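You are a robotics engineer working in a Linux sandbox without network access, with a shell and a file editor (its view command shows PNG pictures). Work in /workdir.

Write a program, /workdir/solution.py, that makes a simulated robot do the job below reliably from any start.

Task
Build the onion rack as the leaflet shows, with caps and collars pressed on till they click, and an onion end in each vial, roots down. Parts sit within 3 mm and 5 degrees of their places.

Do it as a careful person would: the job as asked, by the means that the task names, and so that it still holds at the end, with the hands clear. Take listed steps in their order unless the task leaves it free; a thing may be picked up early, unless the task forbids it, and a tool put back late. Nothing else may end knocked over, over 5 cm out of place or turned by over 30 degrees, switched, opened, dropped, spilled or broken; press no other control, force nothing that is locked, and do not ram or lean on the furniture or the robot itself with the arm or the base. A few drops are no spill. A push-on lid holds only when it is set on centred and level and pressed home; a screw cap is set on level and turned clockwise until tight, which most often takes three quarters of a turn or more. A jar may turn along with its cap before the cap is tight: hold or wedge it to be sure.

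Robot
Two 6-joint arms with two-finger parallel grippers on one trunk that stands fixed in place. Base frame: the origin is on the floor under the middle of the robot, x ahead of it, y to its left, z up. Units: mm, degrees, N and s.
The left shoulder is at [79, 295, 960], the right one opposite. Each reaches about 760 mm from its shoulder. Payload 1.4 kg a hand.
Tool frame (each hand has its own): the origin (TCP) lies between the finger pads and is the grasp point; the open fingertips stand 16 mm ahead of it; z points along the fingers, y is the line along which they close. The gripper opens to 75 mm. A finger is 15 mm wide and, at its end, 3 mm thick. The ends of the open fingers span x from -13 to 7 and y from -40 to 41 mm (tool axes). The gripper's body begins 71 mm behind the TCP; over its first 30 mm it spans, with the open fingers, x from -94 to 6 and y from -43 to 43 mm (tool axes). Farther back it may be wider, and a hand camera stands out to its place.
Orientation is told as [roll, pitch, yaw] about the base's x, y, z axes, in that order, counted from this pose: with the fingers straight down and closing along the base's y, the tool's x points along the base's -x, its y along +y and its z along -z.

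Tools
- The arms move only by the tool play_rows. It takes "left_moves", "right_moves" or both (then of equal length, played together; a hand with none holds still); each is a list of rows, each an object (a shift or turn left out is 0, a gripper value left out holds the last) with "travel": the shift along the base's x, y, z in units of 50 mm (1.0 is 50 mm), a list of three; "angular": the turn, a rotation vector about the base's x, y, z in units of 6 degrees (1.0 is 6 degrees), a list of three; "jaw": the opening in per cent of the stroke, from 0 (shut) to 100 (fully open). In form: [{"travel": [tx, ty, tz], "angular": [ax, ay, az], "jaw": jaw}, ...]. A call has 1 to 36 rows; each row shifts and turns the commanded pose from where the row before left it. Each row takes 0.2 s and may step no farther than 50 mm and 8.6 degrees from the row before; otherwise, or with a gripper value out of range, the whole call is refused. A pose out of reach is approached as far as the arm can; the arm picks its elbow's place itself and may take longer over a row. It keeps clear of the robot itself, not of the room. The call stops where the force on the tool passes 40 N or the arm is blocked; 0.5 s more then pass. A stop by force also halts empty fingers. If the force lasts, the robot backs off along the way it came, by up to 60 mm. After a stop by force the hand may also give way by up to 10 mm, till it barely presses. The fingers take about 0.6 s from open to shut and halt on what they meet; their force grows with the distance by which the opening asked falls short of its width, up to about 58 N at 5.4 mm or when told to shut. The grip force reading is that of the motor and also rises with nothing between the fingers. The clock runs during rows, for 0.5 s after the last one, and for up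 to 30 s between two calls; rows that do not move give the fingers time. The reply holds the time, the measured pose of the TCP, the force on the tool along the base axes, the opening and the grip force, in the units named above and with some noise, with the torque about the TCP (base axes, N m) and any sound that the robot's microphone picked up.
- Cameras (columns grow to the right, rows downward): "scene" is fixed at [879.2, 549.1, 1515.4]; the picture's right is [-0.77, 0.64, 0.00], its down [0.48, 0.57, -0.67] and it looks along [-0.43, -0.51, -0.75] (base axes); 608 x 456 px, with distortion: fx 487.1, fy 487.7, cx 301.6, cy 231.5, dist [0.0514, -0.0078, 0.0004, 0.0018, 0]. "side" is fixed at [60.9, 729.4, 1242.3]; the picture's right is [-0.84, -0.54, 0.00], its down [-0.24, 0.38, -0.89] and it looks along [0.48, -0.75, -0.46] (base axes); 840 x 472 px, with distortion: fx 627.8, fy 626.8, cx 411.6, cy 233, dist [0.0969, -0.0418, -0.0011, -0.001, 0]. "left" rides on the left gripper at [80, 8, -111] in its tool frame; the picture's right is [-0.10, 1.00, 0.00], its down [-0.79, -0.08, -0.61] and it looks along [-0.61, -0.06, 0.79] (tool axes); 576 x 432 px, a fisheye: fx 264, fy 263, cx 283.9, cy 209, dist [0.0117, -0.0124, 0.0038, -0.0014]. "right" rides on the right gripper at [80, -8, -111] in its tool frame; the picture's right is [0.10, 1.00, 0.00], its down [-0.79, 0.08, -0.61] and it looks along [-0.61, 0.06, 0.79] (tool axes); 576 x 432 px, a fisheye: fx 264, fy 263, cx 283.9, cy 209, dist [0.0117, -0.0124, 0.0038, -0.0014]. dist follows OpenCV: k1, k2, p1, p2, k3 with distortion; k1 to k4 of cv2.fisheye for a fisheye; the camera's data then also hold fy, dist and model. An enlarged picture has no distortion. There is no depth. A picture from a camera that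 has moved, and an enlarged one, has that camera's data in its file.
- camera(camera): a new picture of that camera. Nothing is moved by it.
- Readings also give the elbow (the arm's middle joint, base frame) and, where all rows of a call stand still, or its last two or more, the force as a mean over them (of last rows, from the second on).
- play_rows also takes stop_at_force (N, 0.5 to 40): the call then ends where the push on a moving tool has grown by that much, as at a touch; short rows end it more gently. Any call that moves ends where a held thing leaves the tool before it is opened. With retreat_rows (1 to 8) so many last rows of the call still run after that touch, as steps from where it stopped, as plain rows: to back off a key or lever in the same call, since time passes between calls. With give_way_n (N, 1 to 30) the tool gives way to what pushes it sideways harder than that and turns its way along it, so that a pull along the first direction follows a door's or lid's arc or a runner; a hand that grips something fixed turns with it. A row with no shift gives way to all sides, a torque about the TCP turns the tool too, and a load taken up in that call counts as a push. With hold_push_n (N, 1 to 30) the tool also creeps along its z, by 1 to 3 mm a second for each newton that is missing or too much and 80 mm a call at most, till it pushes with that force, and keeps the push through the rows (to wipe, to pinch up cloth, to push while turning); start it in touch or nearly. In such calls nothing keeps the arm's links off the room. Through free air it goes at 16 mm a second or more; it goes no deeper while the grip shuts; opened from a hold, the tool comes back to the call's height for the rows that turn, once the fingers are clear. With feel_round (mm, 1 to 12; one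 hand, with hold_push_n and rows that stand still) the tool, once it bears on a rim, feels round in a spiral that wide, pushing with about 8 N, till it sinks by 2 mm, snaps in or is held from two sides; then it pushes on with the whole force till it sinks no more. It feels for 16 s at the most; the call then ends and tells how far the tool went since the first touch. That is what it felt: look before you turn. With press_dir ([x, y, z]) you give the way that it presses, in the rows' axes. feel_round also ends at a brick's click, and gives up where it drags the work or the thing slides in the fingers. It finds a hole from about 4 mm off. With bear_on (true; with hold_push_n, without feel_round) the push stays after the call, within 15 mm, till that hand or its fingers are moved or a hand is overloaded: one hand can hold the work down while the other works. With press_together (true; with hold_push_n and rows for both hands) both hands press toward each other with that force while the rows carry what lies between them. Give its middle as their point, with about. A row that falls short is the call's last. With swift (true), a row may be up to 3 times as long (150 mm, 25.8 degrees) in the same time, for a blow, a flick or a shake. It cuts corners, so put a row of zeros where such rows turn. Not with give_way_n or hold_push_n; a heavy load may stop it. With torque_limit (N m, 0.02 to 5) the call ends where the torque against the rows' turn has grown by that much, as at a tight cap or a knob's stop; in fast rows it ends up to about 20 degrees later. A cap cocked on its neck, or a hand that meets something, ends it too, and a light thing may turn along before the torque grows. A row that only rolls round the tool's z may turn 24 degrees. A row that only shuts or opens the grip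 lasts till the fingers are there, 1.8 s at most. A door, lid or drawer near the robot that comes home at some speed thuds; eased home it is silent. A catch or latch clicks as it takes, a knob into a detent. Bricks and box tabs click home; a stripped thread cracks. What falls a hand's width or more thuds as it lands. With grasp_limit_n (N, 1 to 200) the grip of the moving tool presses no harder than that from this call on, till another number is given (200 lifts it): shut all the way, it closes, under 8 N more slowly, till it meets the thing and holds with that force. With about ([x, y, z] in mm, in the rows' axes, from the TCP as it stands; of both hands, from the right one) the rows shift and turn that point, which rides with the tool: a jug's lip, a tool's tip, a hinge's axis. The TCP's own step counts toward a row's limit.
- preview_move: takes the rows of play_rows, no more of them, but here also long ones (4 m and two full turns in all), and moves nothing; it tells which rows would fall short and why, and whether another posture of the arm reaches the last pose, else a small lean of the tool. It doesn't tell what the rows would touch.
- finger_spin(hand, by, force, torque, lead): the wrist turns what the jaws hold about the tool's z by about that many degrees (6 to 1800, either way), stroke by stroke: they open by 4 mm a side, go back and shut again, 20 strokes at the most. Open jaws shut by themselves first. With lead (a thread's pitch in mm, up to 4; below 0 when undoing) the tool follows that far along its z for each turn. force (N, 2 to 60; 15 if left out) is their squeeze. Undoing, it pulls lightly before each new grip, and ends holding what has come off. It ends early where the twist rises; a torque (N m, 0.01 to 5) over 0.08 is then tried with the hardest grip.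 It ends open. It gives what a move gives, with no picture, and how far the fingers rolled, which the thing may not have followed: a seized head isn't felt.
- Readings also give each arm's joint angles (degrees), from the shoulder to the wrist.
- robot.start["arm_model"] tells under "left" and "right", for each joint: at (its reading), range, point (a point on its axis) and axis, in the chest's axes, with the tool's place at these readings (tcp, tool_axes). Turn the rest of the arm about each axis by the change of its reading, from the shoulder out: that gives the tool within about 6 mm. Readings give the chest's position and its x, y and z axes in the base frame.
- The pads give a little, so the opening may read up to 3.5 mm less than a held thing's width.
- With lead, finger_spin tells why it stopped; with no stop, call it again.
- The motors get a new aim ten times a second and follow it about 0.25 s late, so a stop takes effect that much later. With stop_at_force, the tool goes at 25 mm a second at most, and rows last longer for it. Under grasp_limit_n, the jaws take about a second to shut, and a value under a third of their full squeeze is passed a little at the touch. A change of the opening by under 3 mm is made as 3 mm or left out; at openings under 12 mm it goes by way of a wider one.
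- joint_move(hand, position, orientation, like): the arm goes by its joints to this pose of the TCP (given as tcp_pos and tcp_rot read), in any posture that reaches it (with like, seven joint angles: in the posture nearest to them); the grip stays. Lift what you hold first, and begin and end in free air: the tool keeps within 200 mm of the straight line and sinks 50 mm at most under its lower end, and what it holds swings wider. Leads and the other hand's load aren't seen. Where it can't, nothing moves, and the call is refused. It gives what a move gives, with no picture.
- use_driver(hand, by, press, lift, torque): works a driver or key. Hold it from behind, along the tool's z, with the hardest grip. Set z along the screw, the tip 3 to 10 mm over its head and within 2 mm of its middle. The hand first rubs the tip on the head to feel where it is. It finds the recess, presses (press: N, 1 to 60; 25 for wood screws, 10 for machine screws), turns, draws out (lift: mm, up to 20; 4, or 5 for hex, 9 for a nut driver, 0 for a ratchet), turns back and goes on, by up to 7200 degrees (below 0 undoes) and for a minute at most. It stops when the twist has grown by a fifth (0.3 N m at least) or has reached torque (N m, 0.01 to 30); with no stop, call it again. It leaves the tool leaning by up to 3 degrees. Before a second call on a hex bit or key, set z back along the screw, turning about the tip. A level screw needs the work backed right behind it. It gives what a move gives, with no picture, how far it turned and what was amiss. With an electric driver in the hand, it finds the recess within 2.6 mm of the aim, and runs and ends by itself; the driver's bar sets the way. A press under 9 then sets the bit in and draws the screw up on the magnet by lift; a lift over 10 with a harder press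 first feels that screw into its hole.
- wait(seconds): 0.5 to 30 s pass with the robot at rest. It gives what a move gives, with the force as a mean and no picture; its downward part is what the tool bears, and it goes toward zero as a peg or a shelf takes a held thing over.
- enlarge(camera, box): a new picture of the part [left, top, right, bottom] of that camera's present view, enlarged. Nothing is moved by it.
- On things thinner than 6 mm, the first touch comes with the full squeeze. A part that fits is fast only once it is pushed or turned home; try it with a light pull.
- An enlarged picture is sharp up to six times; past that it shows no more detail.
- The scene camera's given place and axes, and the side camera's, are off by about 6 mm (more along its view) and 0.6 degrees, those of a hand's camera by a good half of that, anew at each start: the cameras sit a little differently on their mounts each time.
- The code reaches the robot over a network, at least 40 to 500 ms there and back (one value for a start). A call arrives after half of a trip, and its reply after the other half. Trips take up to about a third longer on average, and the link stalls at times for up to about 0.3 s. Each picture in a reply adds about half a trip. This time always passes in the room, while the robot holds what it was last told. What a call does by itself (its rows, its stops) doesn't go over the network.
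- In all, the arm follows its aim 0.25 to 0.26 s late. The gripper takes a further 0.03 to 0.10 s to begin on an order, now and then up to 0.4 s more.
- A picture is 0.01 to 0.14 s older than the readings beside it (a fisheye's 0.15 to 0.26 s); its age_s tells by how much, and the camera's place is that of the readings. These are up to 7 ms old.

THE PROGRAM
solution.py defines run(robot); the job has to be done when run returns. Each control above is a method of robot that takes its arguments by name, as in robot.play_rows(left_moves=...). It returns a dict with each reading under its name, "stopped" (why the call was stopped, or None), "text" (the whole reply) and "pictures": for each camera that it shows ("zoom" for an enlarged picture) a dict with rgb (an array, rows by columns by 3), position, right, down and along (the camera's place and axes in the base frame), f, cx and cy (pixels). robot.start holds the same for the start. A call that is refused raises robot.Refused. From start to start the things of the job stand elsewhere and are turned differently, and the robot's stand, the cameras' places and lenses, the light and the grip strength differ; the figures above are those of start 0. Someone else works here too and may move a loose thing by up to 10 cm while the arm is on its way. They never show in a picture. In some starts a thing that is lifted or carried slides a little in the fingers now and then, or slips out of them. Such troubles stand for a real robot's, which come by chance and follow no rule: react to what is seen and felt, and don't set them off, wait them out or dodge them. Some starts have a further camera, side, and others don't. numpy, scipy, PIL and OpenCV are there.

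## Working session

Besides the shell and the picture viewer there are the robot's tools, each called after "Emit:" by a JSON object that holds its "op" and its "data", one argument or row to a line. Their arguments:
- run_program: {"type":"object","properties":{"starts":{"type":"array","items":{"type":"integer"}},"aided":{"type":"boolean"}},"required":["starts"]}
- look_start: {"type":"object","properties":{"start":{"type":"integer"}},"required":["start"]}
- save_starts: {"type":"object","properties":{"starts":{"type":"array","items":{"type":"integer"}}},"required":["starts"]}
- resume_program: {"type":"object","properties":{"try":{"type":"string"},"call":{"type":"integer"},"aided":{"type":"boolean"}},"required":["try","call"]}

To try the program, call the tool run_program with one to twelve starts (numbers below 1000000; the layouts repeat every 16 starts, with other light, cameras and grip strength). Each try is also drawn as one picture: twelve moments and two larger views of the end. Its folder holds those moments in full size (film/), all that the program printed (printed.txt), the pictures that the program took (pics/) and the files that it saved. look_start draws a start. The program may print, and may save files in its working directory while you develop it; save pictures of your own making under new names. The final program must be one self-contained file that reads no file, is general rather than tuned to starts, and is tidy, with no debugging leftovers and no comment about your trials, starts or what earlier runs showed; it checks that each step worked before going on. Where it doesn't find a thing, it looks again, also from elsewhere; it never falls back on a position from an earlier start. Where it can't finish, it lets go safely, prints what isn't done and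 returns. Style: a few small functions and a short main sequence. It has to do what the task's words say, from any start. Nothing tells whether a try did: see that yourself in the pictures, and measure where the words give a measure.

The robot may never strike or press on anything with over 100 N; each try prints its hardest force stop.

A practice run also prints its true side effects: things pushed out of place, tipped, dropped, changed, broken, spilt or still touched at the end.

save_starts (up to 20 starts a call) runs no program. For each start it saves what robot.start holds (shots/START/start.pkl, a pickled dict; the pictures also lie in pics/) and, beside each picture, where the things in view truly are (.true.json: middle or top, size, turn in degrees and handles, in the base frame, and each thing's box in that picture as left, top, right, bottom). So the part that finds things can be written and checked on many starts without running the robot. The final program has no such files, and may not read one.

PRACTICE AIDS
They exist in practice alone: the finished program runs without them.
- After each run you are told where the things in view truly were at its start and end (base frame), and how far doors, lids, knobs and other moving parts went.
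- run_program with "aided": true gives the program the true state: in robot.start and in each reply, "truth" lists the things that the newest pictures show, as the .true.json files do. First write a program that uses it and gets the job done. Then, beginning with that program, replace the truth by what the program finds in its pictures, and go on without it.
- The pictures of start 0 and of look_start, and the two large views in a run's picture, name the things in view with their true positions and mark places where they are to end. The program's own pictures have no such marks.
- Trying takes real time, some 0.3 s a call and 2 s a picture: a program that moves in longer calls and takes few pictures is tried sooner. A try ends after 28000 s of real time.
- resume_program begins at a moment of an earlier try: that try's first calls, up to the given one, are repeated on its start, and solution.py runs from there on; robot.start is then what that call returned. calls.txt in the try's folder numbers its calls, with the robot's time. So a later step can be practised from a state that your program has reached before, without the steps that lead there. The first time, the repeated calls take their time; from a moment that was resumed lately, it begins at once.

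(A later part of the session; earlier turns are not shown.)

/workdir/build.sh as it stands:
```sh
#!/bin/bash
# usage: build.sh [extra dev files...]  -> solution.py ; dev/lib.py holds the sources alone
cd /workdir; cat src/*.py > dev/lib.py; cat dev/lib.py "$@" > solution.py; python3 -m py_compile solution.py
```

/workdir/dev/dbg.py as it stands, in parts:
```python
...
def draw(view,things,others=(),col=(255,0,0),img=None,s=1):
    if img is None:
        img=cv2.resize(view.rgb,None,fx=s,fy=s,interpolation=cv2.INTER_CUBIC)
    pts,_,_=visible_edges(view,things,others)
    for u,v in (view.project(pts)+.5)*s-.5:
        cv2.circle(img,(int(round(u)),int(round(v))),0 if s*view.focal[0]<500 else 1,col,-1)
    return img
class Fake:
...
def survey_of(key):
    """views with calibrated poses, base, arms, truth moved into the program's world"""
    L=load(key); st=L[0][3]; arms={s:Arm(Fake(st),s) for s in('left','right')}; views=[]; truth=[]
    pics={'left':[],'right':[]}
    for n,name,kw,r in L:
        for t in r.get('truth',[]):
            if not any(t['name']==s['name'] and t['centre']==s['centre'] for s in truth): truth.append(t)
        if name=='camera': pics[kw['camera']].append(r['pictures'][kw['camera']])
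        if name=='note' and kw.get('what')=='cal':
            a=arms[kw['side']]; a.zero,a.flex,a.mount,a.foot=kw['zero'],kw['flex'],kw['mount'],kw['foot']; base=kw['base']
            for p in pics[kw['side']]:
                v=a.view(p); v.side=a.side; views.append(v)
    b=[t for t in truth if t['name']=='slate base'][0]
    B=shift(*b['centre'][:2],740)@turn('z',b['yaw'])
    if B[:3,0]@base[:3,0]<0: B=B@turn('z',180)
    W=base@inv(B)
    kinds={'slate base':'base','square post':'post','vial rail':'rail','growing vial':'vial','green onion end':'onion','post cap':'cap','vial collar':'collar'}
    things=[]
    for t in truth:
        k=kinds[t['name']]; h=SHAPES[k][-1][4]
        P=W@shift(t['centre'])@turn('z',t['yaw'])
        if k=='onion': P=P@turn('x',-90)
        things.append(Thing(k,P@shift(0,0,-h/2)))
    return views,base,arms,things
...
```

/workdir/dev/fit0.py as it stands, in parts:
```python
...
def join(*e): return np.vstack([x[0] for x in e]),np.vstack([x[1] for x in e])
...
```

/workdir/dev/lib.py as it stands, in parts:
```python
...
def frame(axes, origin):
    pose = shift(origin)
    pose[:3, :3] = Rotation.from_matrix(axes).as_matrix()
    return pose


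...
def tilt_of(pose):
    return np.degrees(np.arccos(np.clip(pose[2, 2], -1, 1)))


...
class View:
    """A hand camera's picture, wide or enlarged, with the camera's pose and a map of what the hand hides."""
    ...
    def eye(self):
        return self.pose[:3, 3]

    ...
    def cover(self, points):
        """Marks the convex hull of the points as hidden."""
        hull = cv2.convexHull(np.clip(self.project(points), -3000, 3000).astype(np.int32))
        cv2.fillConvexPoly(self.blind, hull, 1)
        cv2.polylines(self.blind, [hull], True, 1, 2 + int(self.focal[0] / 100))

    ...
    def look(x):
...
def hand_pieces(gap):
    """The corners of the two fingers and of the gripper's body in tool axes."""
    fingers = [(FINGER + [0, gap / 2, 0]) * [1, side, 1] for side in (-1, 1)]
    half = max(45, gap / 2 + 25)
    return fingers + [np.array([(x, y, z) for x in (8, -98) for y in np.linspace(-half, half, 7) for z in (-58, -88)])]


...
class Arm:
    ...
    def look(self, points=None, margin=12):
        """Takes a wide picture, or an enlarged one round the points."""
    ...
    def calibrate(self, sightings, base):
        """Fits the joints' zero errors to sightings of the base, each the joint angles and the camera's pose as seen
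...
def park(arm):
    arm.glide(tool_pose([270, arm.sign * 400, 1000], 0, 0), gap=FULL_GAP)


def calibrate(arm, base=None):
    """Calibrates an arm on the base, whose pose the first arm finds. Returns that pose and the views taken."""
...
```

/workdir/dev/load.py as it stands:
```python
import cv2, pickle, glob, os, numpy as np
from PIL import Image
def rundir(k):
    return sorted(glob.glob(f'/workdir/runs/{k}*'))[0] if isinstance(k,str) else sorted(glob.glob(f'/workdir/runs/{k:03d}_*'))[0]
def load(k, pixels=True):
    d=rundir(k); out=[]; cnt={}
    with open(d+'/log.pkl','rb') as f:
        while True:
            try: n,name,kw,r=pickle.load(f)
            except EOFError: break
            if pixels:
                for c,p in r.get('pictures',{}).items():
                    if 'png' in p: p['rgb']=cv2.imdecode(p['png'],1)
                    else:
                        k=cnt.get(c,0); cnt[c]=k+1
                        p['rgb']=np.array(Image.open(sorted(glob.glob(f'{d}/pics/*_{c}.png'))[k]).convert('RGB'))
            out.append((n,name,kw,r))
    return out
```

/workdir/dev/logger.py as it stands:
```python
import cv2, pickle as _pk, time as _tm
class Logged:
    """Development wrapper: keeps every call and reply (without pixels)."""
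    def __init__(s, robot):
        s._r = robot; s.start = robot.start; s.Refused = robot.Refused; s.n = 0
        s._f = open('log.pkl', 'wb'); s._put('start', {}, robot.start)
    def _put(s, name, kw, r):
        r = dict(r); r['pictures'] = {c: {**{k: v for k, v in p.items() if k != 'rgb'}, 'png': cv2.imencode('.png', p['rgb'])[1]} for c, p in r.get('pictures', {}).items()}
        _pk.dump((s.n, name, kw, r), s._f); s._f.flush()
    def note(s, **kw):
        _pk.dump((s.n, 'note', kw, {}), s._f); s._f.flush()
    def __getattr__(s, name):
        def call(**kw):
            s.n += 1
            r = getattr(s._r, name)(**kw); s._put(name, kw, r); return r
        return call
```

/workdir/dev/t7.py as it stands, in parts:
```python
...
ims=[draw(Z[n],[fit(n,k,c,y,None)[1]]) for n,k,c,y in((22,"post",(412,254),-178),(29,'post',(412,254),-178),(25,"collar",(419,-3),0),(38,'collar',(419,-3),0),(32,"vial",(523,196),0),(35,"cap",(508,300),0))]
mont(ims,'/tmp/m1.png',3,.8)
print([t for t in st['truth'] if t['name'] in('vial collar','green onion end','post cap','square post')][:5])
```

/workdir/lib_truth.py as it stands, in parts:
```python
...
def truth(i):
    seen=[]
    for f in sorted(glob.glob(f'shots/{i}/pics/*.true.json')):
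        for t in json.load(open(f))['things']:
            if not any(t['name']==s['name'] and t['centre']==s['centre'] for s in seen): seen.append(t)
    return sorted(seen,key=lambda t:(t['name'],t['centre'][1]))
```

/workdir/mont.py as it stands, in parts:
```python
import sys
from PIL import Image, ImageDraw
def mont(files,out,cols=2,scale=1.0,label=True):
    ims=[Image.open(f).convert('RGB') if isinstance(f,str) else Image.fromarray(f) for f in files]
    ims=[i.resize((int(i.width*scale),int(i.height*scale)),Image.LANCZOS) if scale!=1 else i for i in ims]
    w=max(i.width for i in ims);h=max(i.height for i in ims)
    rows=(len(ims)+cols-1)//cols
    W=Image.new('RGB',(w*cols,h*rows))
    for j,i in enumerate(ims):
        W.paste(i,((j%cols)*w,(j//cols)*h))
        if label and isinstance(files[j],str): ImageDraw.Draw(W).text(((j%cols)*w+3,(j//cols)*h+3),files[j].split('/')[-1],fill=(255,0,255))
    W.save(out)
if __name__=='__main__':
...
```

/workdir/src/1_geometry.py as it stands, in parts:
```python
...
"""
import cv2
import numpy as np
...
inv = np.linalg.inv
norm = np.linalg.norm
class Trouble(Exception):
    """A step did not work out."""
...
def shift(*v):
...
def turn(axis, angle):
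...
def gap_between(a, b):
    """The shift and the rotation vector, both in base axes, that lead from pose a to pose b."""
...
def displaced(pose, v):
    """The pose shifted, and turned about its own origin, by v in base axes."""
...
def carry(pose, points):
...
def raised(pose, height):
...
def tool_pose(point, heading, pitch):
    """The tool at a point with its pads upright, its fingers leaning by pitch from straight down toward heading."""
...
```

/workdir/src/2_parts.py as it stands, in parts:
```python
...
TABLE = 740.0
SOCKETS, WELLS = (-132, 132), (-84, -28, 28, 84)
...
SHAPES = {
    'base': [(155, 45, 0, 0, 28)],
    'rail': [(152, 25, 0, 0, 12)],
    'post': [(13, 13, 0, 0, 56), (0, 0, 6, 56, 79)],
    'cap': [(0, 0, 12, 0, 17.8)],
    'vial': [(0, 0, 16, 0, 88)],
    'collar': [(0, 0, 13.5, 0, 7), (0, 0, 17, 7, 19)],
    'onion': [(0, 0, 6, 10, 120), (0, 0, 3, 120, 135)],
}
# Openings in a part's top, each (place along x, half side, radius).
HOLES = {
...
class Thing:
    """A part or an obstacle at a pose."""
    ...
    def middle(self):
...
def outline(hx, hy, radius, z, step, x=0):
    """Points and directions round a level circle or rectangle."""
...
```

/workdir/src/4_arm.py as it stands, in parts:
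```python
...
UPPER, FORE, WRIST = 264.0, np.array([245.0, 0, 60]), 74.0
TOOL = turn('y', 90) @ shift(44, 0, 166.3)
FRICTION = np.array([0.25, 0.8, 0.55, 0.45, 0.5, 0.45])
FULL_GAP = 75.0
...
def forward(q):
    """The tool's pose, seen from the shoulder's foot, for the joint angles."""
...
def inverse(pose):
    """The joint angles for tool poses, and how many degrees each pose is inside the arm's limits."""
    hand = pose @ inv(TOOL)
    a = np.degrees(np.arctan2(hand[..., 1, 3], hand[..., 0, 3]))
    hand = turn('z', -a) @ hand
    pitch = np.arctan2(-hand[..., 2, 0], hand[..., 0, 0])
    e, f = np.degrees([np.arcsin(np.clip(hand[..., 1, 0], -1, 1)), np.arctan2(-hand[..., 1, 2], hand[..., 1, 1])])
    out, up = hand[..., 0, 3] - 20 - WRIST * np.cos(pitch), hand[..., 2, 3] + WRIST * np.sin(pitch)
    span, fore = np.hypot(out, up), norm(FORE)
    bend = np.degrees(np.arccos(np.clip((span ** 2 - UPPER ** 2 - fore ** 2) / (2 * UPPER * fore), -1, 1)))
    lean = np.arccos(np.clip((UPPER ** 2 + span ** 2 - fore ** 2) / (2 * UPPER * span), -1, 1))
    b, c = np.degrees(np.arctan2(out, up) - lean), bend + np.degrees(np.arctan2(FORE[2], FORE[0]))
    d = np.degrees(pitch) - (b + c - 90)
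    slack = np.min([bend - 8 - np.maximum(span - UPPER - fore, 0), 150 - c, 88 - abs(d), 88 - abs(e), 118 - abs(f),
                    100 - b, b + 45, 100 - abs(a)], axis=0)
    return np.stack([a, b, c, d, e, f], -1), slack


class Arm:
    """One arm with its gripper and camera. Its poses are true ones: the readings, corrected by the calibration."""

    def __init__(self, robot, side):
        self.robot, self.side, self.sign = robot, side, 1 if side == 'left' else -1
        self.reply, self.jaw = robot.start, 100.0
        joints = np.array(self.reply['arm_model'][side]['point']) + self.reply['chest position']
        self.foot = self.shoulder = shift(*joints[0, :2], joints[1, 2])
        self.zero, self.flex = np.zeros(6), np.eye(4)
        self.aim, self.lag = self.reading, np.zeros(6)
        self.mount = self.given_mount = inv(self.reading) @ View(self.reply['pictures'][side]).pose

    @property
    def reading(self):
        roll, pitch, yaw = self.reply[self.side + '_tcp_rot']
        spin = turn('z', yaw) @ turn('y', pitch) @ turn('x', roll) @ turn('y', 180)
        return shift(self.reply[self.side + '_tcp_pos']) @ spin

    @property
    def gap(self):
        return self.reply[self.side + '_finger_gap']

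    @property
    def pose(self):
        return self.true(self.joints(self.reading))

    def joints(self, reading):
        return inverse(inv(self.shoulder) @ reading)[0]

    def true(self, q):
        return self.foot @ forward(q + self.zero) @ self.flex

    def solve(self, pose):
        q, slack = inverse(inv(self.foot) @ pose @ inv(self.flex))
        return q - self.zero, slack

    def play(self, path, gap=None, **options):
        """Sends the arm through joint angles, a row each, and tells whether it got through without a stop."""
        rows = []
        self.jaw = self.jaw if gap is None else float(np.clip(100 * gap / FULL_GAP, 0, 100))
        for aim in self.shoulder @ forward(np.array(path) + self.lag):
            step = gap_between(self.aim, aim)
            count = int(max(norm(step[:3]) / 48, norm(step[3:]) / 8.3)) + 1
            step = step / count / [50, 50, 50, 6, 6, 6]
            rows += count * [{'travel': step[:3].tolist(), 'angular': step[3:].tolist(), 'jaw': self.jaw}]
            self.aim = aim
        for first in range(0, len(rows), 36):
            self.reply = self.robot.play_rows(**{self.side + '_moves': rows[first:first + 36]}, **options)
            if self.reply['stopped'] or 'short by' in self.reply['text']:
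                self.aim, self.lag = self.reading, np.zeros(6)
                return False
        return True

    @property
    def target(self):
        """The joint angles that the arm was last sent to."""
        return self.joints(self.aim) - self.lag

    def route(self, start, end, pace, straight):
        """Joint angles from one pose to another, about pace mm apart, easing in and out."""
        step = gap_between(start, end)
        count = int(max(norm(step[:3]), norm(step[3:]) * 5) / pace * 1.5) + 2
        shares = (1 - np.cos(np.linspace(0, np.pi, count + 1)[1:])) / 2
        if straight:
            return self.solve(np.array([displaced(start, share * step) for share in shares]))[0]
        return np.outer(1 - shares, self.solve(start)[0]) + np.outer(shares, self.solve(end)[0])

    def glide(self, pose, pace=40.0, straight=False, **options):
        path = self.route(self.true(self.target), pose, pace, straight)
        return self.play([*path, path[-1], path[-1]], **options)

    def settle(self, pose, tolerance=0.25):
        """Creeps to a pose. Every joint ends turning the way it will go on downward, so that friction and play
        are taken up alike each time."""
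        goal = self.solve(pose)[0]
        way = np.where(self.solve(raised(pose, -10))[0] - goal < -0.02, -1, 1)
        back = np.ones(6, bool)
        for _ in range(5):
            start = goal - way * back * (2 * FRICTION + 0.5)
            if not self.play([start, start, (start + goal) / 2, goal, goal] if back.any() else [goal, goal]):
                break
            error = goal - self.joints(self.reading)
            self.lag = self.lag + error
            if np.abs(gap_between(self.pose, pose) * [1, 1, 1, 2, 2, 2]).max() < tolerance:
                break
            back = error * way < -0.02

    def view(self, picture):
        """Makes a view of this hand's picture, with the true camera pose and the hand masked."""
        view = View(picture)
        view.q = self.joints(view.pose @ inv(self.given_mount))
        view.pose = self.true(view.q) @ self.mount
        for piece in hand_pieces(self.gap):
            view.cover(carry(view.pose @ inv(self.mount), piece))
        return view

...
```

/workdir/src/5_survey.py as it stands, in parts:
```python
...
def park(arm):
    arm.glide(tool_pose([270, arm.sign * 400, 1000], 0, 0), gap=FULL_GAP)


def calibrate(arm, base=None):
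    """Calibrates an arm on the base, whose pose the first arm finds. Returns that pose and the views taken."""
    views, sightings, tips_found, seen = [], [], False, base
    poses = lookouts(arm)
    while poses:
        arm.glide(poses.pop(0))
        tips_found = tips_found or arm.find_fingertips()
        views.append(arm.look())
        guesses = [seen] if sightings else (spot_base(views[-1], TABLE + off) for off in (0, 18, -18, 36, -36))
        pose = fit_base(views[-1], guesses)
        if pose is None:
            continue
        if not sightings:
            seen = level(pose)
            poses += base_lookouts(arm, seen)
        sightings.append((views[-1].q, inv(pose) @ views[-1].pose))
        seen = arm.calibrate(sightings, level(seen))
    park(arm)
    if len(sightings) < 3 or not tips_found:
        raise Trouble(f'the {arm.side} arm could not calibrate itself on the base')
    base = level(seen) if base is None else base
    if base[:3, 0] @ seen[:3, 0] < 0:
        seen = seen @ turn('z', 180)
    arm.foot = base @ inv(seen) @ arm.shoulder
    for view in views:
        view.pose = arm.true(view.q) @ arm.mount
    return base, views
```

View /tmp/m2.png

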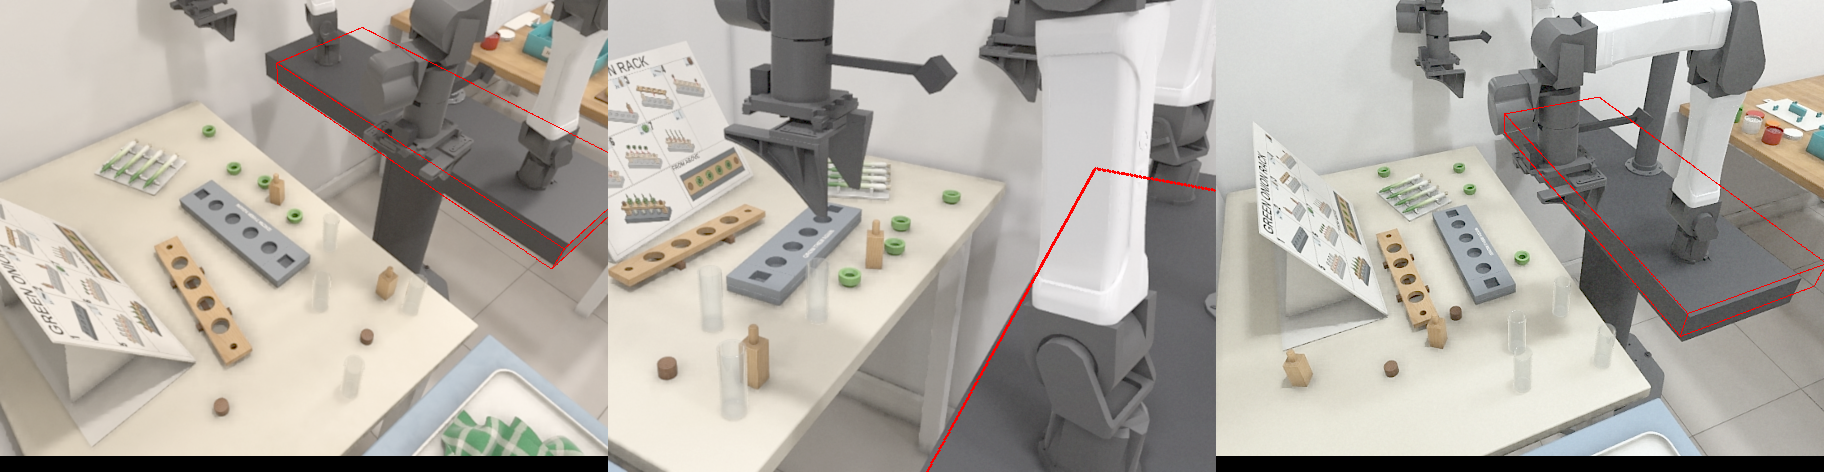

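```bash
cd /workdir
python3 - <<'EOF'
s=open('src/2_parts.py').read()
s=s.replace("'post': [(13, 13, 0, 0, 56), (0, 0, 6, 56, 79)],","'post': [(13, 13, 0, 0, 58), (0, 0, 6, 58, 77), (0, 0, 4, 77, 80)],")
s=s.replace("'collar': [(0, 0, 13.5, 0, 7), (0, 0, 17, 7, 19)],","'collar': [(0, 0, 12.3, 0, 7), (0, 0, 17, 7, 19)],")
s=s.replace("""(0, 0, 3, 120, 135)],
""","""(0, 0, 3, 120, 135)],
    'leaflet': [(1, 212, 0, 0, 300)],
""")
open('src/2_parts.py','w').write(s)

s=open('src/4_arm.py').read()
s=s.replace("FRICTION = np.array([0.25, 0.8, 0.55, 0.45, 0.5, 0.45])","""# How far each motor trails its command, and each link its motor.
FRICTION = np.array([0.18, 0.62, 0.33, 0.25, 0.34, 0.36])
PLAY = np.array([0.13, 0, 0, 0, 0.07, 0.07])""")
s=s.replace('''    span, fore = np.hypot(out, up), norm(FORE)
    bend = np.degrees(np.arccos(np.clip((span ** 2 - UPPER ** 2 - fore ** 2) / (2 * UPPER * fore), -1, 1)))
''','''    fore = norm(FORE)
    beyond = np.maximum(np.hypot(out, up) - (UPPER + fore - 1.5), 0)
    span = np.hypot(out, up) - beyond
    bend = np.degrees(np.arccos(np.clip((span ** 2 - UPPER ** 2 - fore ** 2) / (2 * UPPER * fore), -1, 1)))
''')
s=s.replace("bend - 8 - np.maximum(span - UPPER - fore, 0),","bend - 9 - beyond,")
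s=s.replace('''"""The joint angles for tool poses, and how many degrees each pose is inside the arm's limits."""''','''"""The joint angles for tool poses, or as near as the arm reaches, and how far they are inside its limits."""''')
a=s.index('class Arm:'); b=s.index('    def view(self, picture):')
s=s[:a]+'''class Arm:
    """One arm with its gripper and camera. Its poses are true ones: the readings, corrected by the calibration."""

    def __init__(self, robot, side):
        self.robot, self.side, self.sign = robot, side, 1 if side == 'left' else -1
        self.reply, self.jaw, self.load = robot.start, 100.0, None
        joints = np.array(self.reply['arm_model'][side]['point']) + self.reply['chest position']
        self.foot = self.shoulder = shift(*joints[0, :2], joints[1, 2])
        self.zero, self.flex = np.zeros(6), np.eye(4)
        self.mount = self.given_mount = inv(self.reading) @ View(self.reply['pictures'][side]).pose
        self.q = self.joints(self.reading)
        self.restart()

    @property
    def reading(self):
        roll, pitch, yaw = self.reply[self.side + '_tcp_rot']
        spin = turn('z', yaw) @ turn('y', pitch) @ turn('x', roll) @ turn('y', 180)
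        return shift(self.reply[self.side + '_tcp_pos']) @ spin

    @property
    def gap(self):
        return self.reply[self.side + '_finger_gap']

    @property
    def pose(self):
        return self.true(self.q)

    def joints(self, reading):
        return inverse(inv(self.shoulder) @ reading)[0]

    def true(self, q):
        return self.foot @ forward(q + self.zero) @ self.flex

    def solve(self, pose):
        q, slack = inverse(inv(self.foot) @ pose @ inv(self.flex))
        return q - self.zero, slack

    def restart(self):
        """Takes the arm to be commanded to where it stands, as it is after a stop."""
        self.aim, self.target, self.lag, self.way = self.reading, self.q, np.zeros(6), np.zeros(6)

    def play(self, path, gap=None, **options):
        """Sends the arm through joint angles, a row each, and tells whether it got through without a stop."""
        rows = []
        self.jaw = self.jaw if gap is None else float(np.clip(100 * gap / FULL_GAP, 0, 100))
        for q in path:
            self.way, self.target = np.clip(self.way + (q - self.target) / 0.06, -1, 1), q
            aim = self.shoulder @ forward(q + self.lag + (FRICTION + PLAY) * self.way)
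            step, self.aim = gap_between(self.aim, aim), aim
            count = int(max(norm(step[:3]) / 48, norm(step[3:]) / 8.3)) + 1
            step = step / count / [50, 50, 50, 6, 6, 6]
            rows += count * [{'travel': step[:3].tolist(), 'angular': step[3:].tolist(), 'jaw': self.jaw}]
        for first in range(0, len(rows), 36):
            self.reply = self.robot.play_rows(**{self.side + '_moves': rows[first:first + 36]}, **options)
            motors = self.joints(self.reading)
            self.q = np.clip(self.q, motors - PLAY, motors + PLAY)
            if self.reply['stopped'] or 'short by' in self.reply['text']:
                self.restart()
                return False
        return True

    def route(self, start, end, pace, straight):
        """Joint angles from one pose to another, about pace mm apart, easing in and out."""
        step = gap_between(start, end)
        count = int(max(norm(step[:3]), norm(step[3:]) * 5) / pace * 1.5) + 1
        shares = (1 - np.cos(np.linspace(0, np.pi, count + 1)[1:])) / 2
        if straight:
            return self.solve(np.array([displaced(start, share * step) for share in shares]))[0]
        return np.outer(1 - shares, self.solve(start)[0]) + np.outer(shares, self.solve(end)[0])

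    def glide(self, pose, pace=40.0, straight=True, **options):
        path = self.route(self.true(self.target), pose, pace, straight)
        return self.play([*path, path[-1], path[-1]], **options)

    def rest(self):
        """Learns by how much the arm, hanging free, is off its target."""
        self.lag, self.target = self.lag + self.target - self.q, self.q

    def settle(self, pose, tolerance=0.8, point=(0, 0, 0)):
        """Goes to a nearby pose in free air, and corrects until a point of the tool is there within the tolerance."""
        for _ in range(4):
            self.rest()
            error = gap_between(self.pose @ shift(point), pose @ shift(point))
            if norm(error[:2]) < tolerance and abs(error[2]) < 2 * tolerance and norm(error[3:]) < tolerance:
                break
            self.glide(pose, 10)

'''+s[b:]
s=s.replace("view.q = self.joints(view.pose @ inv(self.given_mount))","view.q = self.joints(view.pose @ inv(self.given_mount)) + self.q - self.joints(self.reading)")
open('src/4_arm.py','w').write(s)
s=open('src/5_survey.py').read()
s=s.replace("0, 0), gap=FULL_GAP)","0, 0), straight=False, gap=FULL_GAP)").replace("arm.glide(poses.pop(0))","arm.glide(poses.pop(0), straight=False)")
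open('src/5_survey.py','w').write(s)
EOF
sed -i 's/        if name==.camera.: pics/        if name=="play_rows":\n            a=arms["left" if "left_moves" in kw else "right"]; a.reply=r; m=a.joints(a.reading); a.q=np.clip(a.q,m-PLAY,m+PLAY)\n        if name=="camera": r["pictures"][kw["camera"]]["state"]=(arms[kw["camera"]].reply,arms[kw["camera"]].q)\n&/; s/                v=a.view(p); v.side/                a.reply,a.q=p["state"]; v=a.view(p); v.side/' dev/dbg.py
cat > src/6_plan.py <<'EOF'


# ---------------------------------------------------------------- planning grasps and ways

Grip = namedtuple('Grip', 'width gap force headings holds')
ROUND, SQUARE, OBLONG = np.arange(0, 360, 10)[:, None], np.arange(0, 360, 10).reshape(4, 9), np.array([[90], [270]])
# Headings in one column are alike by the part's symmetry. A hold is (x, z) in the part and z in the tool.
GRIPS = {
    'post': Grip(12, 30, 60, SQUARE, [(0, 71, 8)]),
    'rail': Grip(28, 50, 60, OBLONG, [(0, 12, 8), (-56, 12, 8), (56, 12, 8)]),
    'cap': Grip(24, 40, 60, ROUND, [(0, 13, 8), (0, 14, 12)]),
    'vial': Grip(32, 46, 20, ROUND, [(0, 84, 8), (0, 70, 8)]),
    'collar': Grip(34, 48, 40, ROUND, [(0, 15.5, 8)]),
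    'onion': Grip(12, 28, 4, ROUND, [(0, 75, 8), (0, 105, 13)]),
}
PITCHES = np.arange(-120, 121, 5)


def hand_balls(gap):
    """Balls, each (x, y, z, radius) in tool axes, that fill the hand and its camera."""
    balls = [(88, y, -120, 16) for y in (-8, 8)] + [(x, 0, -123, 9) for x in (25, 45, 65)]
    balls += [(x, y, -72, 19) for x in (-84, -57, -31, -5) for y in (-32, 0, 32)]
    balls += [(-43, 0, z, radius) for z, radius in ((-105, 38), (-140, 38), (-190, 52))]
    for z, back, radius in (14.7, 6.5, 1.3), (8, 13, 1.8), (0, 20, 2.5), (-10, 29, 4), (-22, 40, 7), (-44, 85, 13):
        for x in np.linspace(6.5 - radius, radius - back, 3 + back // 20 if back > 10 else 3):
            balls += [(x, side * (gap / 2 + radius), z, radius) for side in (-1, 1)]
    return np.array(balls, float)


def part_balls(thing):
    """Small balls on a part's corners and rims."""
    points = [outline(hx, hy, radius, z, 14)[0] for hx, hy, radius, *ends in thing.solids for z in ends]
    return np.pad(carry(thing.pose, np.vstack(points)), ((0, 0), (0, 1)))


def room(poses, balls, things):
    """How far each ball, at each pose, is from the table and the things."""
    centres = carry(poses, balls[:, :3])
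    distance = centres[..., 2] - TABLE
    for thing in things:
        distance = np.minimum(distance, thing.distance(centres))
    return distance - balls[:, 3]


@lru_cache
def grasps(kind):
    """The tool poses, in a part's axes, that hold it, and what speaks against each; both as [symmetry, grasp]."""
    grip = GRIPS[kind]
    poses = np.stack([tool_pose([x, 0, z], grip.headings[..., None], PITCHES) @ shift(0, 0, -depth)
                      for x, z, depth in grip.holds], 2)
    if kind == 'rail':
        poses[1] = turn('z', 180) @ poses[0]
        fouled = np.abs(PITCHES - 30) > 30
    else:
        centres = carry(poses, hand_balls(grip.width + 1)[:, :3])
        fouled = (Thing(kind, np.eye(4)).distance(centres) < hand_balls(0)[:, 3]).any(-1)
    costs = np.where(fouled, np.inf, 0) + 0.5 * np.arange(len(grip.holds))[:, None] + np.zeros(poses.shape[:4])
    return poses.reshape(len(poses), -1, 4, 4), costs.reshape(len(poses), -1)


def strain(arm, poses, balls, things, lift):
    """What speaks against tool poses: joints near their limits, a leaning hand and things close by."""
    q, slack = arm.solve(poses)
    slack = np.minimum(slack, arm.solve(raised(poses, lift))[1] + 6)
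    costs = np.full(slack.shape, np.inf)
    usable = (slack > 2) & (poses[..., 2, 2] < 0.3)
    free = room(poses[usable], balls, things)
    costs[usable] = (np.where(free.min(-1) > 0.8, 0.5 * np.exp(-np.maximum(free, 0) / 4).sum(-1), np.inf)
                     + 6 * np.exp(-slack[usable] / 6) + ((poses[usable][:, 2, 0] - 0.3) / 0.5) ** 2
                     + (q[usable][:, 4] / 50) ** 2 + (q[usable][:, 5] / 90) ** 2)
    return costs


def rate(arm, kind, pose, things):
    """The cost of each grasp on a part at a pose."""
    poses, costs = grasps(kind)
    usable = np.isfinite(costs)
    near = [thing for thing in things if thing.distance(pose[None, :3, 3])[0] < 330]
    costs = costs.copy()
    costs[usable] += strain(arm, pose @ poses[usable], hand_balls(GRIPS[kind].gap), near, 30)
    return costs


Move = namedtuple('Move', 'cost arm grasp goal')


def best_move(arms, kind, start, goal, rated):
    """The best arm and grasp to take a part from one pose to another, and the goal turned to suit that grasp.

    rated(arm, pose) gives the costs of the grasps there.
    """
    moves = []
    for arm in arms:
        first, second = rated(arm, start), rated(arm, goal)
        total = first.min(0) + second.min(0)
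        k = total.argmin()
        poses = grasps(kind)[0][:, k]
        grasp = poses[first[:, k].argmin()]
        moves.append(Move(total[k], arm, grasp, goal @ poses[second[:, k].argmin()] @ inv(grasp)))
    return min(moves, key=lambda move: move.cost)


def travel(arm, pose, things):
    """Takes the hand, with its load, up, over the things and down to a pose."""
    balls = hand_balls(max(arm.gap, arm.jaw * FULL_GAP / 100))
    if arm.load:
        balls = np.vstack([balls, part_balls(arm.load)])
    start = arm.true(arm.target)
    ways = []
    for height in max(start[2, 3], pose[2, 3]) + np.arange(0, 200, 20):
        above = [raised(end, height - end[2, 3]) for end in (start, pose)]
        for straight in (False, True):
            fine = arm.route(*above, 8, straight)
            if arm.solve(arm.true(fine))[1].min() > -1 and np.abs(np.diff(fine, axis=0)).max(initial=0) < 6:
                free = room(arm.true(np.vstack([arm.solve(above[0])[0], fine])), balls, things).min(1)
                wanted = np.clip(np.minimum(np.arange(len(free)), np.arange(len(free))[::-1]) * 2.0 + 3, 0, 18)
                ways.append((min(0, (free - wanted).min()), -len(ways), above, straight))
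        if ways and max(ways)[0] == 0:
            break
    _, _, above, straight = max(ways)
    path = np.vstack([arm.route(start, above[0], 25, True), arm.route(*above, 40, straight),
                      arm.route(above[1], pose, 25, True)])
    if not arm.play([*path, path[-1], path[-1]]):
        raise Trouble(f'the {arm.side} arm was stopped on its way')
    arm.rest()
EOF
sed -i 's/^import cv2$/from collections import namedtuple\nfrom functools import lru_cache\n\nimport cv2/' src/1_geometry.py
./build.sh; cat > dev/t_plan.py <<'EOF'
from dbg import *
import pickle,time,os
from lib_truth import truth
kinds={'slate base':'base','square post':'post','vial rail':'rail','growing vial':'vial','green onion end':'onion','post cap':'cap','vial collar':'collar'}
def scene(i):
    os.chdir('/workdir'); T=truth(i); st=pickle.load(open(f'shots/{i}/start.pkl','rb')); things=[]
    for t in T:
        k=kinds[t['name']]; P=shift(t['centre'])@turn('z',t['yaw'])
        if k=='onion': P=P@turn('x',-90)
        things.append(Thing(k,P@shift(0,0,-SHAPES[k][-1][4]/2)))
    return [Arm(Fake(st),s) for s in('left','right')],things
def describe(p): return '%d/%d'%(np.degrees(np.arctan2(-p[0,1],p[1,1])),np.degrees(np.arctan2(p[2,0],-p[2,2]))*-1)
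if __name__=='__main__':
  for i in range(16):
    arms,things=scene(i); base=[t for t in things if t.kind=='base'][0]; B=base.pose
    if B[1,0]<0: B=B@turn('z',180)
    things.append(Thing('x',shift(0,0,700),[(165,440,0,0,150)]))
    out=[]; t0=time.time()
    for kind,xs,z in(('post',SOCKETS,14),('rail',[0],72),('cap',SOCKETS,84),('vial',WELLS,14),('collar',WELLS,95),('onion',WELLS,42)):
        parts=[t for t in things if t.kind==kind]; parts.sort(key=lambda t:t.middle[1]); out.append('|'+kind)
        for p,x in zip(parts,xs):
            oth=[t for t in things if t is not p]; G=B@shift(x,0,z)
            m=best_move(arms,kind,p.pose,G,lambda a,P:rate(a,kind,P,oth))
            out.append('%s%.1f(%s>%s)'%(m.arm.side[0],m.cost,describe(p.pose@m.grasp),describe(m.goal@m.grasp)) if np.isfinite(m.cost) else 'X[%s]'%','.join('%d'%np.isfinite(rate(a,kind,P,oth)).any() for P in(p.pose,G) for a in arms))
            p.pose=G
    print(i,*out,'%.1fs'%(time.time()-t0))
EOF
cd dev; python3 t_plan.py
```

```text
0 |post r1.9(37/9>14/9) l1.6(-17/-10>75/-10) |rail X[0,0,1,1] |cap X[0,0,1,1] l4.0(86/-15>-125/-15) |vial r4.0(158/-15>124/-15) l6.9(-14/34>-45/34) l4.7(-52/-19>84/-19) l4.2(6/20>-45/20) |collar r3.1(-35/-15>-85/-15) r3.8(116/-15>135/-15) |onion X[0,1,1,1] X[0,1,1,1] r12.5(23/0>-5/90) r10.1(24/0>14/90) 1.4s
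1 |post r0.9(50/0>7/0) l9.7(9/50>-52/50) |rail r4.1(6/20>-2/20) |cap r7.1(31/25>7/25) l4.7(97/-15>-122/-15) |vial r4.5(-56/-24>98/-24) l4.5(-97/-24>-162/-24) l2.6(-22/-15>57/-15) l2.5(-1/-10>57/-10) |collar r2.3(-67/0>18/0) r3.7(107/-15>98/-15) |onion r12.3(20/-9>-32/80) r11.4(20/-9>-21/80) r9.8(20/-15>-12/74) r8.8(20/-15>7/74) 1.4s
2 |post r5.4(64/29>-14/29) l6.4(5/34>-64/35) |rail r2.9(-6/15>-5/15) |cap r8.4(12/34>4/35) l8.1(-26/34>-35/35) |vial r2.8(151/-10>65/-10) l7.2(-22/34>-55/35) l6.0(-4/29>-45/29) l3.7(3/-15>-155/-15) |collar r2.0(-15/-10>75/-10) r2.3(65/-10>85/-10) |onion X[0,1,1,1] X[0,1,1,1] r15.7(14/0>-35/90) r12.4(14/0>-24/90) 1.5s
3 |post r0.9(30/-4>37/-4) l5.3(-10/29>-22/29) |rail r5.5(3/29>-2/29) |cap r8.0(46/34>7/34) l9.9(-14/45>-32/45) |vial r2.2(46/5>27/5) r7.0(45/34>18/34) r5.0(-61/-24>127/-24) l3.9(-2/-15>78/-15) |collar r2.5(-53/0>7/0) r2.5(-21/-4>88/-4) |onion X[0,1,1,1] X[0,1,1,1] X[0,1,1,1] X[0,1,1,1] 1.6s
4 |post r8.0(42/40>41/40) l1.2(-17/0>-57/0) |rail r2.2(10/9>1/9) |cap r7.6(17/29>11/29) l4.0(-116/-15>51/-15) |vial r4.9(-83/-24>92/-24) r4.6(179/-19>102/-19) l3.0(-59/-15>61/-15) l2.7(-13/-10>61/-10) |collar r1.9(-7/-10>61/-10) r2.4(-46/-10>82/-10) |onion X[0,1,1,1] X[0,1,1,1] r11.2(8/-5>-17/85) r10.0(8/-5>-8/85) 1.6s
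5 |post r1.9(42/9>13/9) l2.7(-99/-24>-136/-24) |rail r10.8(3/45>-6/45) |cap r11.2(33/50>14/50) l6.0(-3/25>-26/25) |vial l9.1(8/45>-46/45) l8.2(0/40>-36/40) l6.4(-6/29>-36/29) l5.6(5/25>-36/25) |collar r6.3(-22/29>23/29) r3.9(92/-19>133/-19) |onion X[0,1,1,1] X[0,1,1,1] X[0,1,1,1] X[0,1,1,1] 1.2s
6 |post r1.3(58/5>6/5) l1.6(5/5>-33/5) |rail r4.0(-6/20>6/20) |cap l8.9(-13/40>-53/40) l2.6(-20/0>-33/0) |vial r2.8(65/9>37/9) l2.9(-37/-19>66/-19) l2.4(-2/-15>66/-15) l2.2(2/5>-53/5) |collar r2.5(-25/-10>106/-10) r2.7(93/-10>117/-10) |onion r13.4(5/0>77/90) r12.3(5/0>-23/90) r9.7(6/-5>-3/85) r9.1(6/-5>16/85) 1.5s
7 |post l3.1(-106/-24>-160/-24) l0.9(43/-15>60/-15) |rail l5.9(6/25>-10/25) |cap l5.6(92/-30>-160/-30) l9.0(0/40>-20/40) |vial l6.0(-13/29>-50/29) l2.4(0/-15>60/-15) l2.3(16/-10>60/-10) l2.4(17/5>-50/5) |collar r2.4(-17/-10>120/-10) r2.7(8/-15>140/-15) |onion X[0,1,1,1] X[0,1,1,1] r12.5(0/0>0/90) r11.0(0/0>10/90) 1.5s
8 |post r1.8(6/5>21/5) l1.8(-55/-10>-129/-10) |rail r5.5(-1/29>0/29) |cap l12.0(-50/50>-49/50) l4.2(-10/15>-29/15) |vial r3.6(59/15>31/15) l7.1(-12/34>-39/34) l5.1(-3/25>-39/25) l3.0(-4/-15>81/-15) |collar r3.3(94/-15>-79/-15) r3.5(102/-15>131/-15) |onion X[0,1,1,1] X[0,1,1,1] X[0,1,1,1] X[0,1,1,1] 1.5s
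9 |post l12.2(-5/65>-69/65) l1.5(83/-10>-59/-10) |rail l4.6(3/15>0/15) |cap l4.7(62/-24>60/-24) l5.6(-122/-24>50/-24) |vial l2.5(-17/-15>60/-15) l2.2(0/-10>50/-10) l1.9(6/0>-69/0) l1.6(18/-10>-89/-10) |collar r2.4(27/0>31/0) r2.7(89/5>40/5) |onion r11.7(18/-5>-18/85) r10.6(18/-5>-9/85) r9.0(18/-9>21/80) r8.4(18/-9>21/80) 1.6s
10 |post r1.1(42/0>-3/0) l1.9(13/9>-43/9) |rail r3.7(2/20>6/20) |cap r8.9(52/20>6/20) l4.4(-117/-19>56/-19) |vial r2.8(55/9>37/9) l5.9(78/-35>-163/-35) l3.6(-93/-15>66/-15) l2.7(-2/-10>-143/-10) |collar r2.2(0/-10>87/-10) r2.2(54/-10>97/-10) |onion r10.9(6/-9>66/80) r10.5(6/-9>-23/80) r9.3(7/-15>-3/74) r8.5(7/-15>6/74) 1.4s
11 |post l4.3(-34/25>-32/25) l2.6(116/-24>-102/-24) |rail r7.1(0/34>17/34) |cap l4.4(-110/-19>-152/-19) l4.0(101/-15>7/-15) |vial l2.7(-7/9>-52/9) l1.9(-3/0>-62/0) l1.5(5/-4>-62/-4) l1.8(5/0>-42/0) |collar r2.5(-23/-10>-52/-10) r2.6(5/-10>138/-10) |onion r10.2(-9/-5>77/85) r9.8(-10/-5>7/85) r8.4(-10/-9>27/80) r8.1(-10/-9>38/80) 1.5s
12 |post r1.4(37/5>22/5) l1.9(-26/9>-17/9) |rail r5.5(3/29>1/29) |cap l10.6(-41/45>-48/45) l4.4(7/9>-28/9) |vial l8.0(-17/40>-48/40) r5.7(53/25>32/25) l4.3(-2/-15>82/-15) l3.4(-67/-15>72/-15) |collar r6.3(-5/29>22/29) r2.9(52/-10>132/-10) |onion r10.1(21/-5>51/85) r9.3(21/-5>1/85) r8.2(21/-9>22/80) r8.1(21/-9>22/80) 1.3s
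13 |post l9.7(14/50>-52/50) l6.6(-19/34>-2/34) |rail r9.1(0/45>-12/45) |cap l11.2(-17/50>-52/50) l7.4(-31/29>-32/29) |vial r7.1(40/34>27/34) l7.7(-13/34>-42/34) l6.2(-5/29>-42/29) l5.6(3/25>-42/25) |collar r2.5(-4/-10>97/-10) r3.3(92/-15>117/-15) |onion X[0,1,1,1] X[0,1,1,1] X[0,1,1,1] r14.6(-6/5>-12/95) 1.3s
14 |post r1.1(80/0>4/0) l1.5(-21/5>-14/5) |rail r6.5(1/34>4/34) |cap X[1,0,1,1] l6.8(-17/29>-35/29) |vial r7.2(42/34>25/35) r3.0(55/9>35/9) l3.4(-32/-15>-155/-15) l2.7(0/-10>64/-10) |collar r2.2(-32/-10>95/-10) r2.6(-40/-10>105/-10) |onion r11.0(-34/-5>64/85) r10.7(-33/-5>-25/85) r9.6(-33/-9>-4/80) r9.1(-33/-9>14/80) 1.5s
15 |post r1.4(145/-10>-13/-10) l4.3(-23/25>-22/25) |rail r6.0(-2/29>-13/29) |cap r9.0(22/34>7/34) l7.0(-25/29>-32/29) |vial r7.1(49/29>26/29) r6.0(-64/-30>107/-30) l4.4(-100/-24>67/-24) l2.8(-7/-15>67/-15) |collar r1.9(-35/-4>-3/-4) r2.1(-8/-10>87/-10) |onion X[0,1,1,1] X[0,1,1,1] r14.9(11/0>-22/90) r11.2(11/-4>-3/85) 1.4s
```

```bash
cd /workdir && sed -i 's/(poses\[usable\]\[:, 2, 0\] - 0.3)/(poses[usable][:, 2, 0] + 0.25)/; s/(q\[usable\]\[:, 5\] \/ 90)/(q[usable][:, 5] \/ 70)/' src/6_plan.py && cat > src/7_job.py <<'EOF'


# ---------------------------------------------------------------- handling parts

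class Bench:
    """The arms, and what is known of the rack so far, the loose parts and the fixtures round them."""

    def __init__(self, robot):
        self.arms = [Arm(robot, side) for side in ('left', 'right')]
        self.rack, self.loose, self.fixtures = [], [], []

    def things(self, *but):
        return [thing for thing in self.rack + self.loose + self.fixtures if thing not in but]


def corners(thing):
    return part_balls(thing)[:, :3]


def held(arm):
    """The part in the hand, where it is now."""
    return Thing(arm.load.kind, arm.pose @ arm.load.pose)


def refit(view, things, others, pivot, spread, reach, least=0.5):
    """Corrects the poses of things, as one body, from a picture, and tells whether they were seen."""
    move, share = align(view, things, pivot, spread, reach, others)
    if share > least:
        for thing in things:
            thing.pose = move @ thing.pose
    return share > least


def pick(bench, arm, part, grasp):
    """Lines the hand up over a loose part, grips it and lifts it."""
    grip = GRIPS[part.kind]
    yaw = 0.01 if len(grip.headings) > 4 and tilt_of(part.pose) < 45 else 4
    arm.play([arm.target], gap=grip.gap)
    travel(arm, raised(part.pose @ grasp, 45), bench.things())
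    for height, reach in (22, 12), (0, 3):
        view = arm.look(corners(part))
        if not refit(view, [part], bench.things(part), shift(part.middle), [6, 6, 2, 0.3, 0.3, yaw], reach):
            raise Trouble(f'a {part.kind} is not where it was seen')
        arm.settle(raised(part.pose @ grasp, height), point=(0, 0, 8))
    arm.load = Thing(part.kind, inv(arm.pose) @ part.pose)
    arm.play([arm.target] * 6, gap=0, grasp_limit_n=grip.force)
    bench.loose.remove(part)
    arm.glide(raised(arm.pose, 30), 10)
    arm.rest()


def look_at_load(arm, view, reach):
    """Corrects the load's pose in the hand from a picture."""
    part, tool = held(arm), view.pose @ inv(arm.mount)
    part.pose = tool @ arm.load.pose
    spin = 0.01 if len(GRIPS[part.kind].headings) > 4 else 3
    seen = refit(view, [part], [], frame(part.pose[:3, :3], carry(tool, [[0, 0, 8]])[0]), [2, 2, 2, 2, 2, spin], reach)
    arm.load.pose = inv(tool) @ part.pose
    return seen


def line_up(bench, arm, goal, host, heights):
    """Brings the load to the last of the heights over its goal, which is given in the host's axes."""
    travel(arm, raised(host.pose @ goal, heights[0]) @ inv(arm.load.pose), bench.things())
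    for height, reach in zip(heights[1:], (6, 2, 2, 2)):
        view = arm.look(np.vstack([corners(held(arm)), carry(host.pose @ goal, [[30, 30, 0], [-30, -30, 0]])]))
        look_at_load(arm, view, reach)
        refit(view, bench.rack, [held(arm)], shift((host.pose @ goal)[:3, 3]), [3, 3, 2, 0.3, 0.3, 0.5], reach)
        arm.settle(raised(host.pose @ goal, height) @ inv(arm.load.pose), 0.6, arm.load.pose[:3, 3])


def release(arm):
    arm.play([arm.target] * 2, gap=GRIPS[arm.load.kind].gap)
    arm.load = None
    arm.glide(raised(arm.pose, 35), 10)
    arm.rest()
EOF
cat > dev/hooks.py <<'EOF'


# ---- development hooks
np.set_printoptions(precision=1, suppress=True, linewidth=200)
KINDS = {'slate base': 'base', 'square post': 'post', 'vial rail': 'rail', 'growing vial': 'vial', 'green onion end': 'onion', 'post cap': 'cap', 'vial collar': 'collar'}
_align = align
_dbg = dict(n=0, robot=None)


def align(view, things, pivot, spread, reach, others=(), turns=(0,)):
    move, share = _align(view, things, pivot, spread, reach, others, turns)
    if _dbg['robot'] is not None and hasattr(view, 'q'):
        _dbg['robot'].note(what='align', pose=view.pose, things=[(t.kind, t.pose, t.solids) for t in things], others=[(t.kind, t.pose, t.solids) for t in others],
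                           pivot=pivot, spread=spread, reach=reach, move=move, share=share, pic=view.number, tool=view.tool, gap=view.gap)
    return move, share


_view = Arm.view
def _numbered(self, picture):
    view = _view(self, picture); view.number = self.robot.n; view.tool = view.pose @ inv(self.mount); view.gap = self.gap
    return view
Arm.view = _numbered


def say(*a):
    _dbg['robot'].note(what='say', text=' '.join(str(x) for x in a))


def true_survey(robot, bench):
    truth = list(robot.start['truth'])
    for a in bench.arms: park(a)
    base = None
    for a in bench.arms:
        base, views = calibrate(a, base)
        robot.note(what='cal', side=a.side, zero=a.zero, flex=a.flex, mount=a.mount, foot=a.foot, base=base)
    b = [t for t in truth if t['name'] == 'slate base'][0]
    B = shift(*b['centre'][:2], 740) @ turn('z', b['yaw'])
    if B[:3, 0] @ base[:3, 0] < 0: B = B @ turn('z', 180)
    W = base @ inv(B)
    if base[1, 0] < 0: base = base @ turn('z', 180)
    bench.rack = [Thing('base', base)]
    for t in truth:
        k = KINDS[t['name']]; P = W @ shift(t['centre']) @ turn('z', t['yaw'])
        if k == 'onion': P = P @ turn('x', -90)
        if k != 'base': bench.loose.append(Thing(k, P @ shift(0, 0, -SHAPES[k][-1][4] / 2)))
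    bench.fixtures = [Thing('platform', shift(0, 0, 700), [(165, 440, 0, 0, 150)])]
    _dbg['robot'] = robot
EOF
cat > dev/exp7.py <<'EOF'


def run(robot):
    robot=Logged(robot); bench=Bench(robot); true_survey(robot,bench); base=bench.rack[0]
    # stiffness
    a=bench.arms[0]
    for pitch in(10,45):
        P=tool_pose(carry(base.pose,[[120,-32*np.sign(base.pose[0,1])*-1,28]])[0],-30,pitch)@shift(-6*(pitch>5),0,-16)
        a.play([a.target],gap=0); travel(a,raised(P,15),bench.things()); a.settle(raised(P,6)); say('stiff',pitch)
        for d in(0,5,10,15,20,25,30,20,10,0,-10):
            ok=a.glide(raised(P,-d),5); say(d,ok,'dq',a.target-a.q,'dp',gap_between(P,a.pose),'F',a.reply['left_ft_force'])
            if not ok: break
        a.glide(raised(P,30)); a.rest()
    park(a)
    posts=sorted([t for t in bench.loose if t.kind=='post'],key=lambda t:t.middle[1])
    for part,x,off in zip(posts,SOCKETS,([0,0,0],[1.5,1.5,0])):
        G=base.pose@shift(x,0,14); oth=bench.things(part)
        m=best_move(bench.arms,'post',part.pose,G,lambda a,P:rate(a,'post',P,oth)); a=m.arm
        say('move',a.side,m.cost)
        pick(bench,a,part,m.grasp); say('gap',a.gap,'load',gap_between(inv(m.grasp),a.load.pose))
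        goal=inv(base.pose)@m.goal
        line_up(bench,a,goal,base,(30,20,17,17)); say('lined',gap_between(base.pose@goal,held(a).pose),'load',gap_between(inv(m.grasp),a.load.pose))
        T=base.pose@goal@inv(a.load.pose)
        if any(off): T=shift(off)@T; a.settle(raised(T,17))
        a.glide(raised(T,8),3); e=gap_between(base.pose@goal,held(a).pose); say('down',e,a.reply[a.side+'_ft_force'])
        a.look(corners(held(a)))
        if e[2]>11.5:
            a.play([a.target]*2,hold_push_n=10,feel_round=4,press_dir=[0,0,-1]); a.restart(); say(a.reply['text'][-700:]); say('felt',gap_between(base.pose@goal,held(a).pose))
        else:
            a.glide(raised(T,-5),4); say('home',gap_between(base.pose@goal,held(a).pose),a.reply[a.side+'_ft_force'])
        v=a.look(corners(held(a))); look_at_load(a,v,4)
        th=held(a); release(a); bench.rack.append(th); v=a.look(corners(th)); refit(v,[th],[base],shift(th.middle),[3,3,3,2,2,2],4); say('final',gap_between(base.pose@goal,th.pose))
        park(a)
EOF
./build.sh dev/logger.py dev/hooks.py dev/exp7.py
cat > dev/says.py <<'EOF'
import sys; sys.path.insert(0,'/workdir/dev')
from load import load
lo,hi=(int(sys.argv[2]),int(sys.argv[3])) if len(sys.argv)>3 else (0,10**9)
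for n,name,kw,r in load(sys.argv[1],pixels=False):
    if not lo<=n<=hi: continue
    if name=='note' and kw.get('what')=='say': print(n,kw['text'])
    if name=='note' and kw.get('what')=='align' and '-a' in sys.argv: print('   ',kw['pic'],'align',[t[0] for t in kw['things']][:2],'%.2f'%kw['share'])
    if name!='note' and (r.get('stopped') or 'short by' in r.get('text','')): print(n,name,'STOP',r.get('stopped'),[l for l in r['text'].split('\n') if 'short' in l])
EOF
cat > dev/fits.py <<'EOF'
"""fits.py run first last [cols scale]: draws the fits (blue before, red after) in the pictures of those calls"""
from dbg import *
L=load(sys.argv[1]); lo,hi=int(sys.argv[2]),int(sys.argv[3]); pics={}; ims={}
for n,name,kw,r in L:
    if not lo<=n<=hi: continue
    if name in('camera','enlarge'):
        pics[n]=list(r['pictures'].values())[0]; ims[n]=pics[n]['rgb'].copy(); cv2.putText(ims[n],str(n),(4,20),0,.7,(255,0,255),2); line=0
    if name=='note' and kw.get('what')=='align' and kw['pic'] in pics:
        v=View(pics[kw['pic']]); v.pose=kw['pose']
        for piece in hand_pieces(kw['gap']): v.cover(carry(kw['tool'],piece))
        oth=[Thing(*t) for t in kw['others']]
        try:
            if '-b' in sys.argv: draw(v,[Thing(*t) for t in kw['things']],oth,(0,80,255),ims[kw['pic']])
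            draw(v,[Thing(k,kw['move']@p,s) for k,p,s in kw['things']],oth,(255,0,0),ims[kw['pic']])
        except Exception as e: print(e)
        line+=1; cv2.putText(ims[kw['pic']],'%s %.2f'%(kw['things'][0][0],kw['share']),(4,20+22*line),0,.7,(255,0,255),2)
a=[x for x in sys.argv[4:] if x[0]!='-']
mont(list(ims.values()),'/tmp/m1.png',int(a[0]) if a else 4,float(a[1]) if len(a)>1 else .8)
EOF
```

```text
(no output)
```

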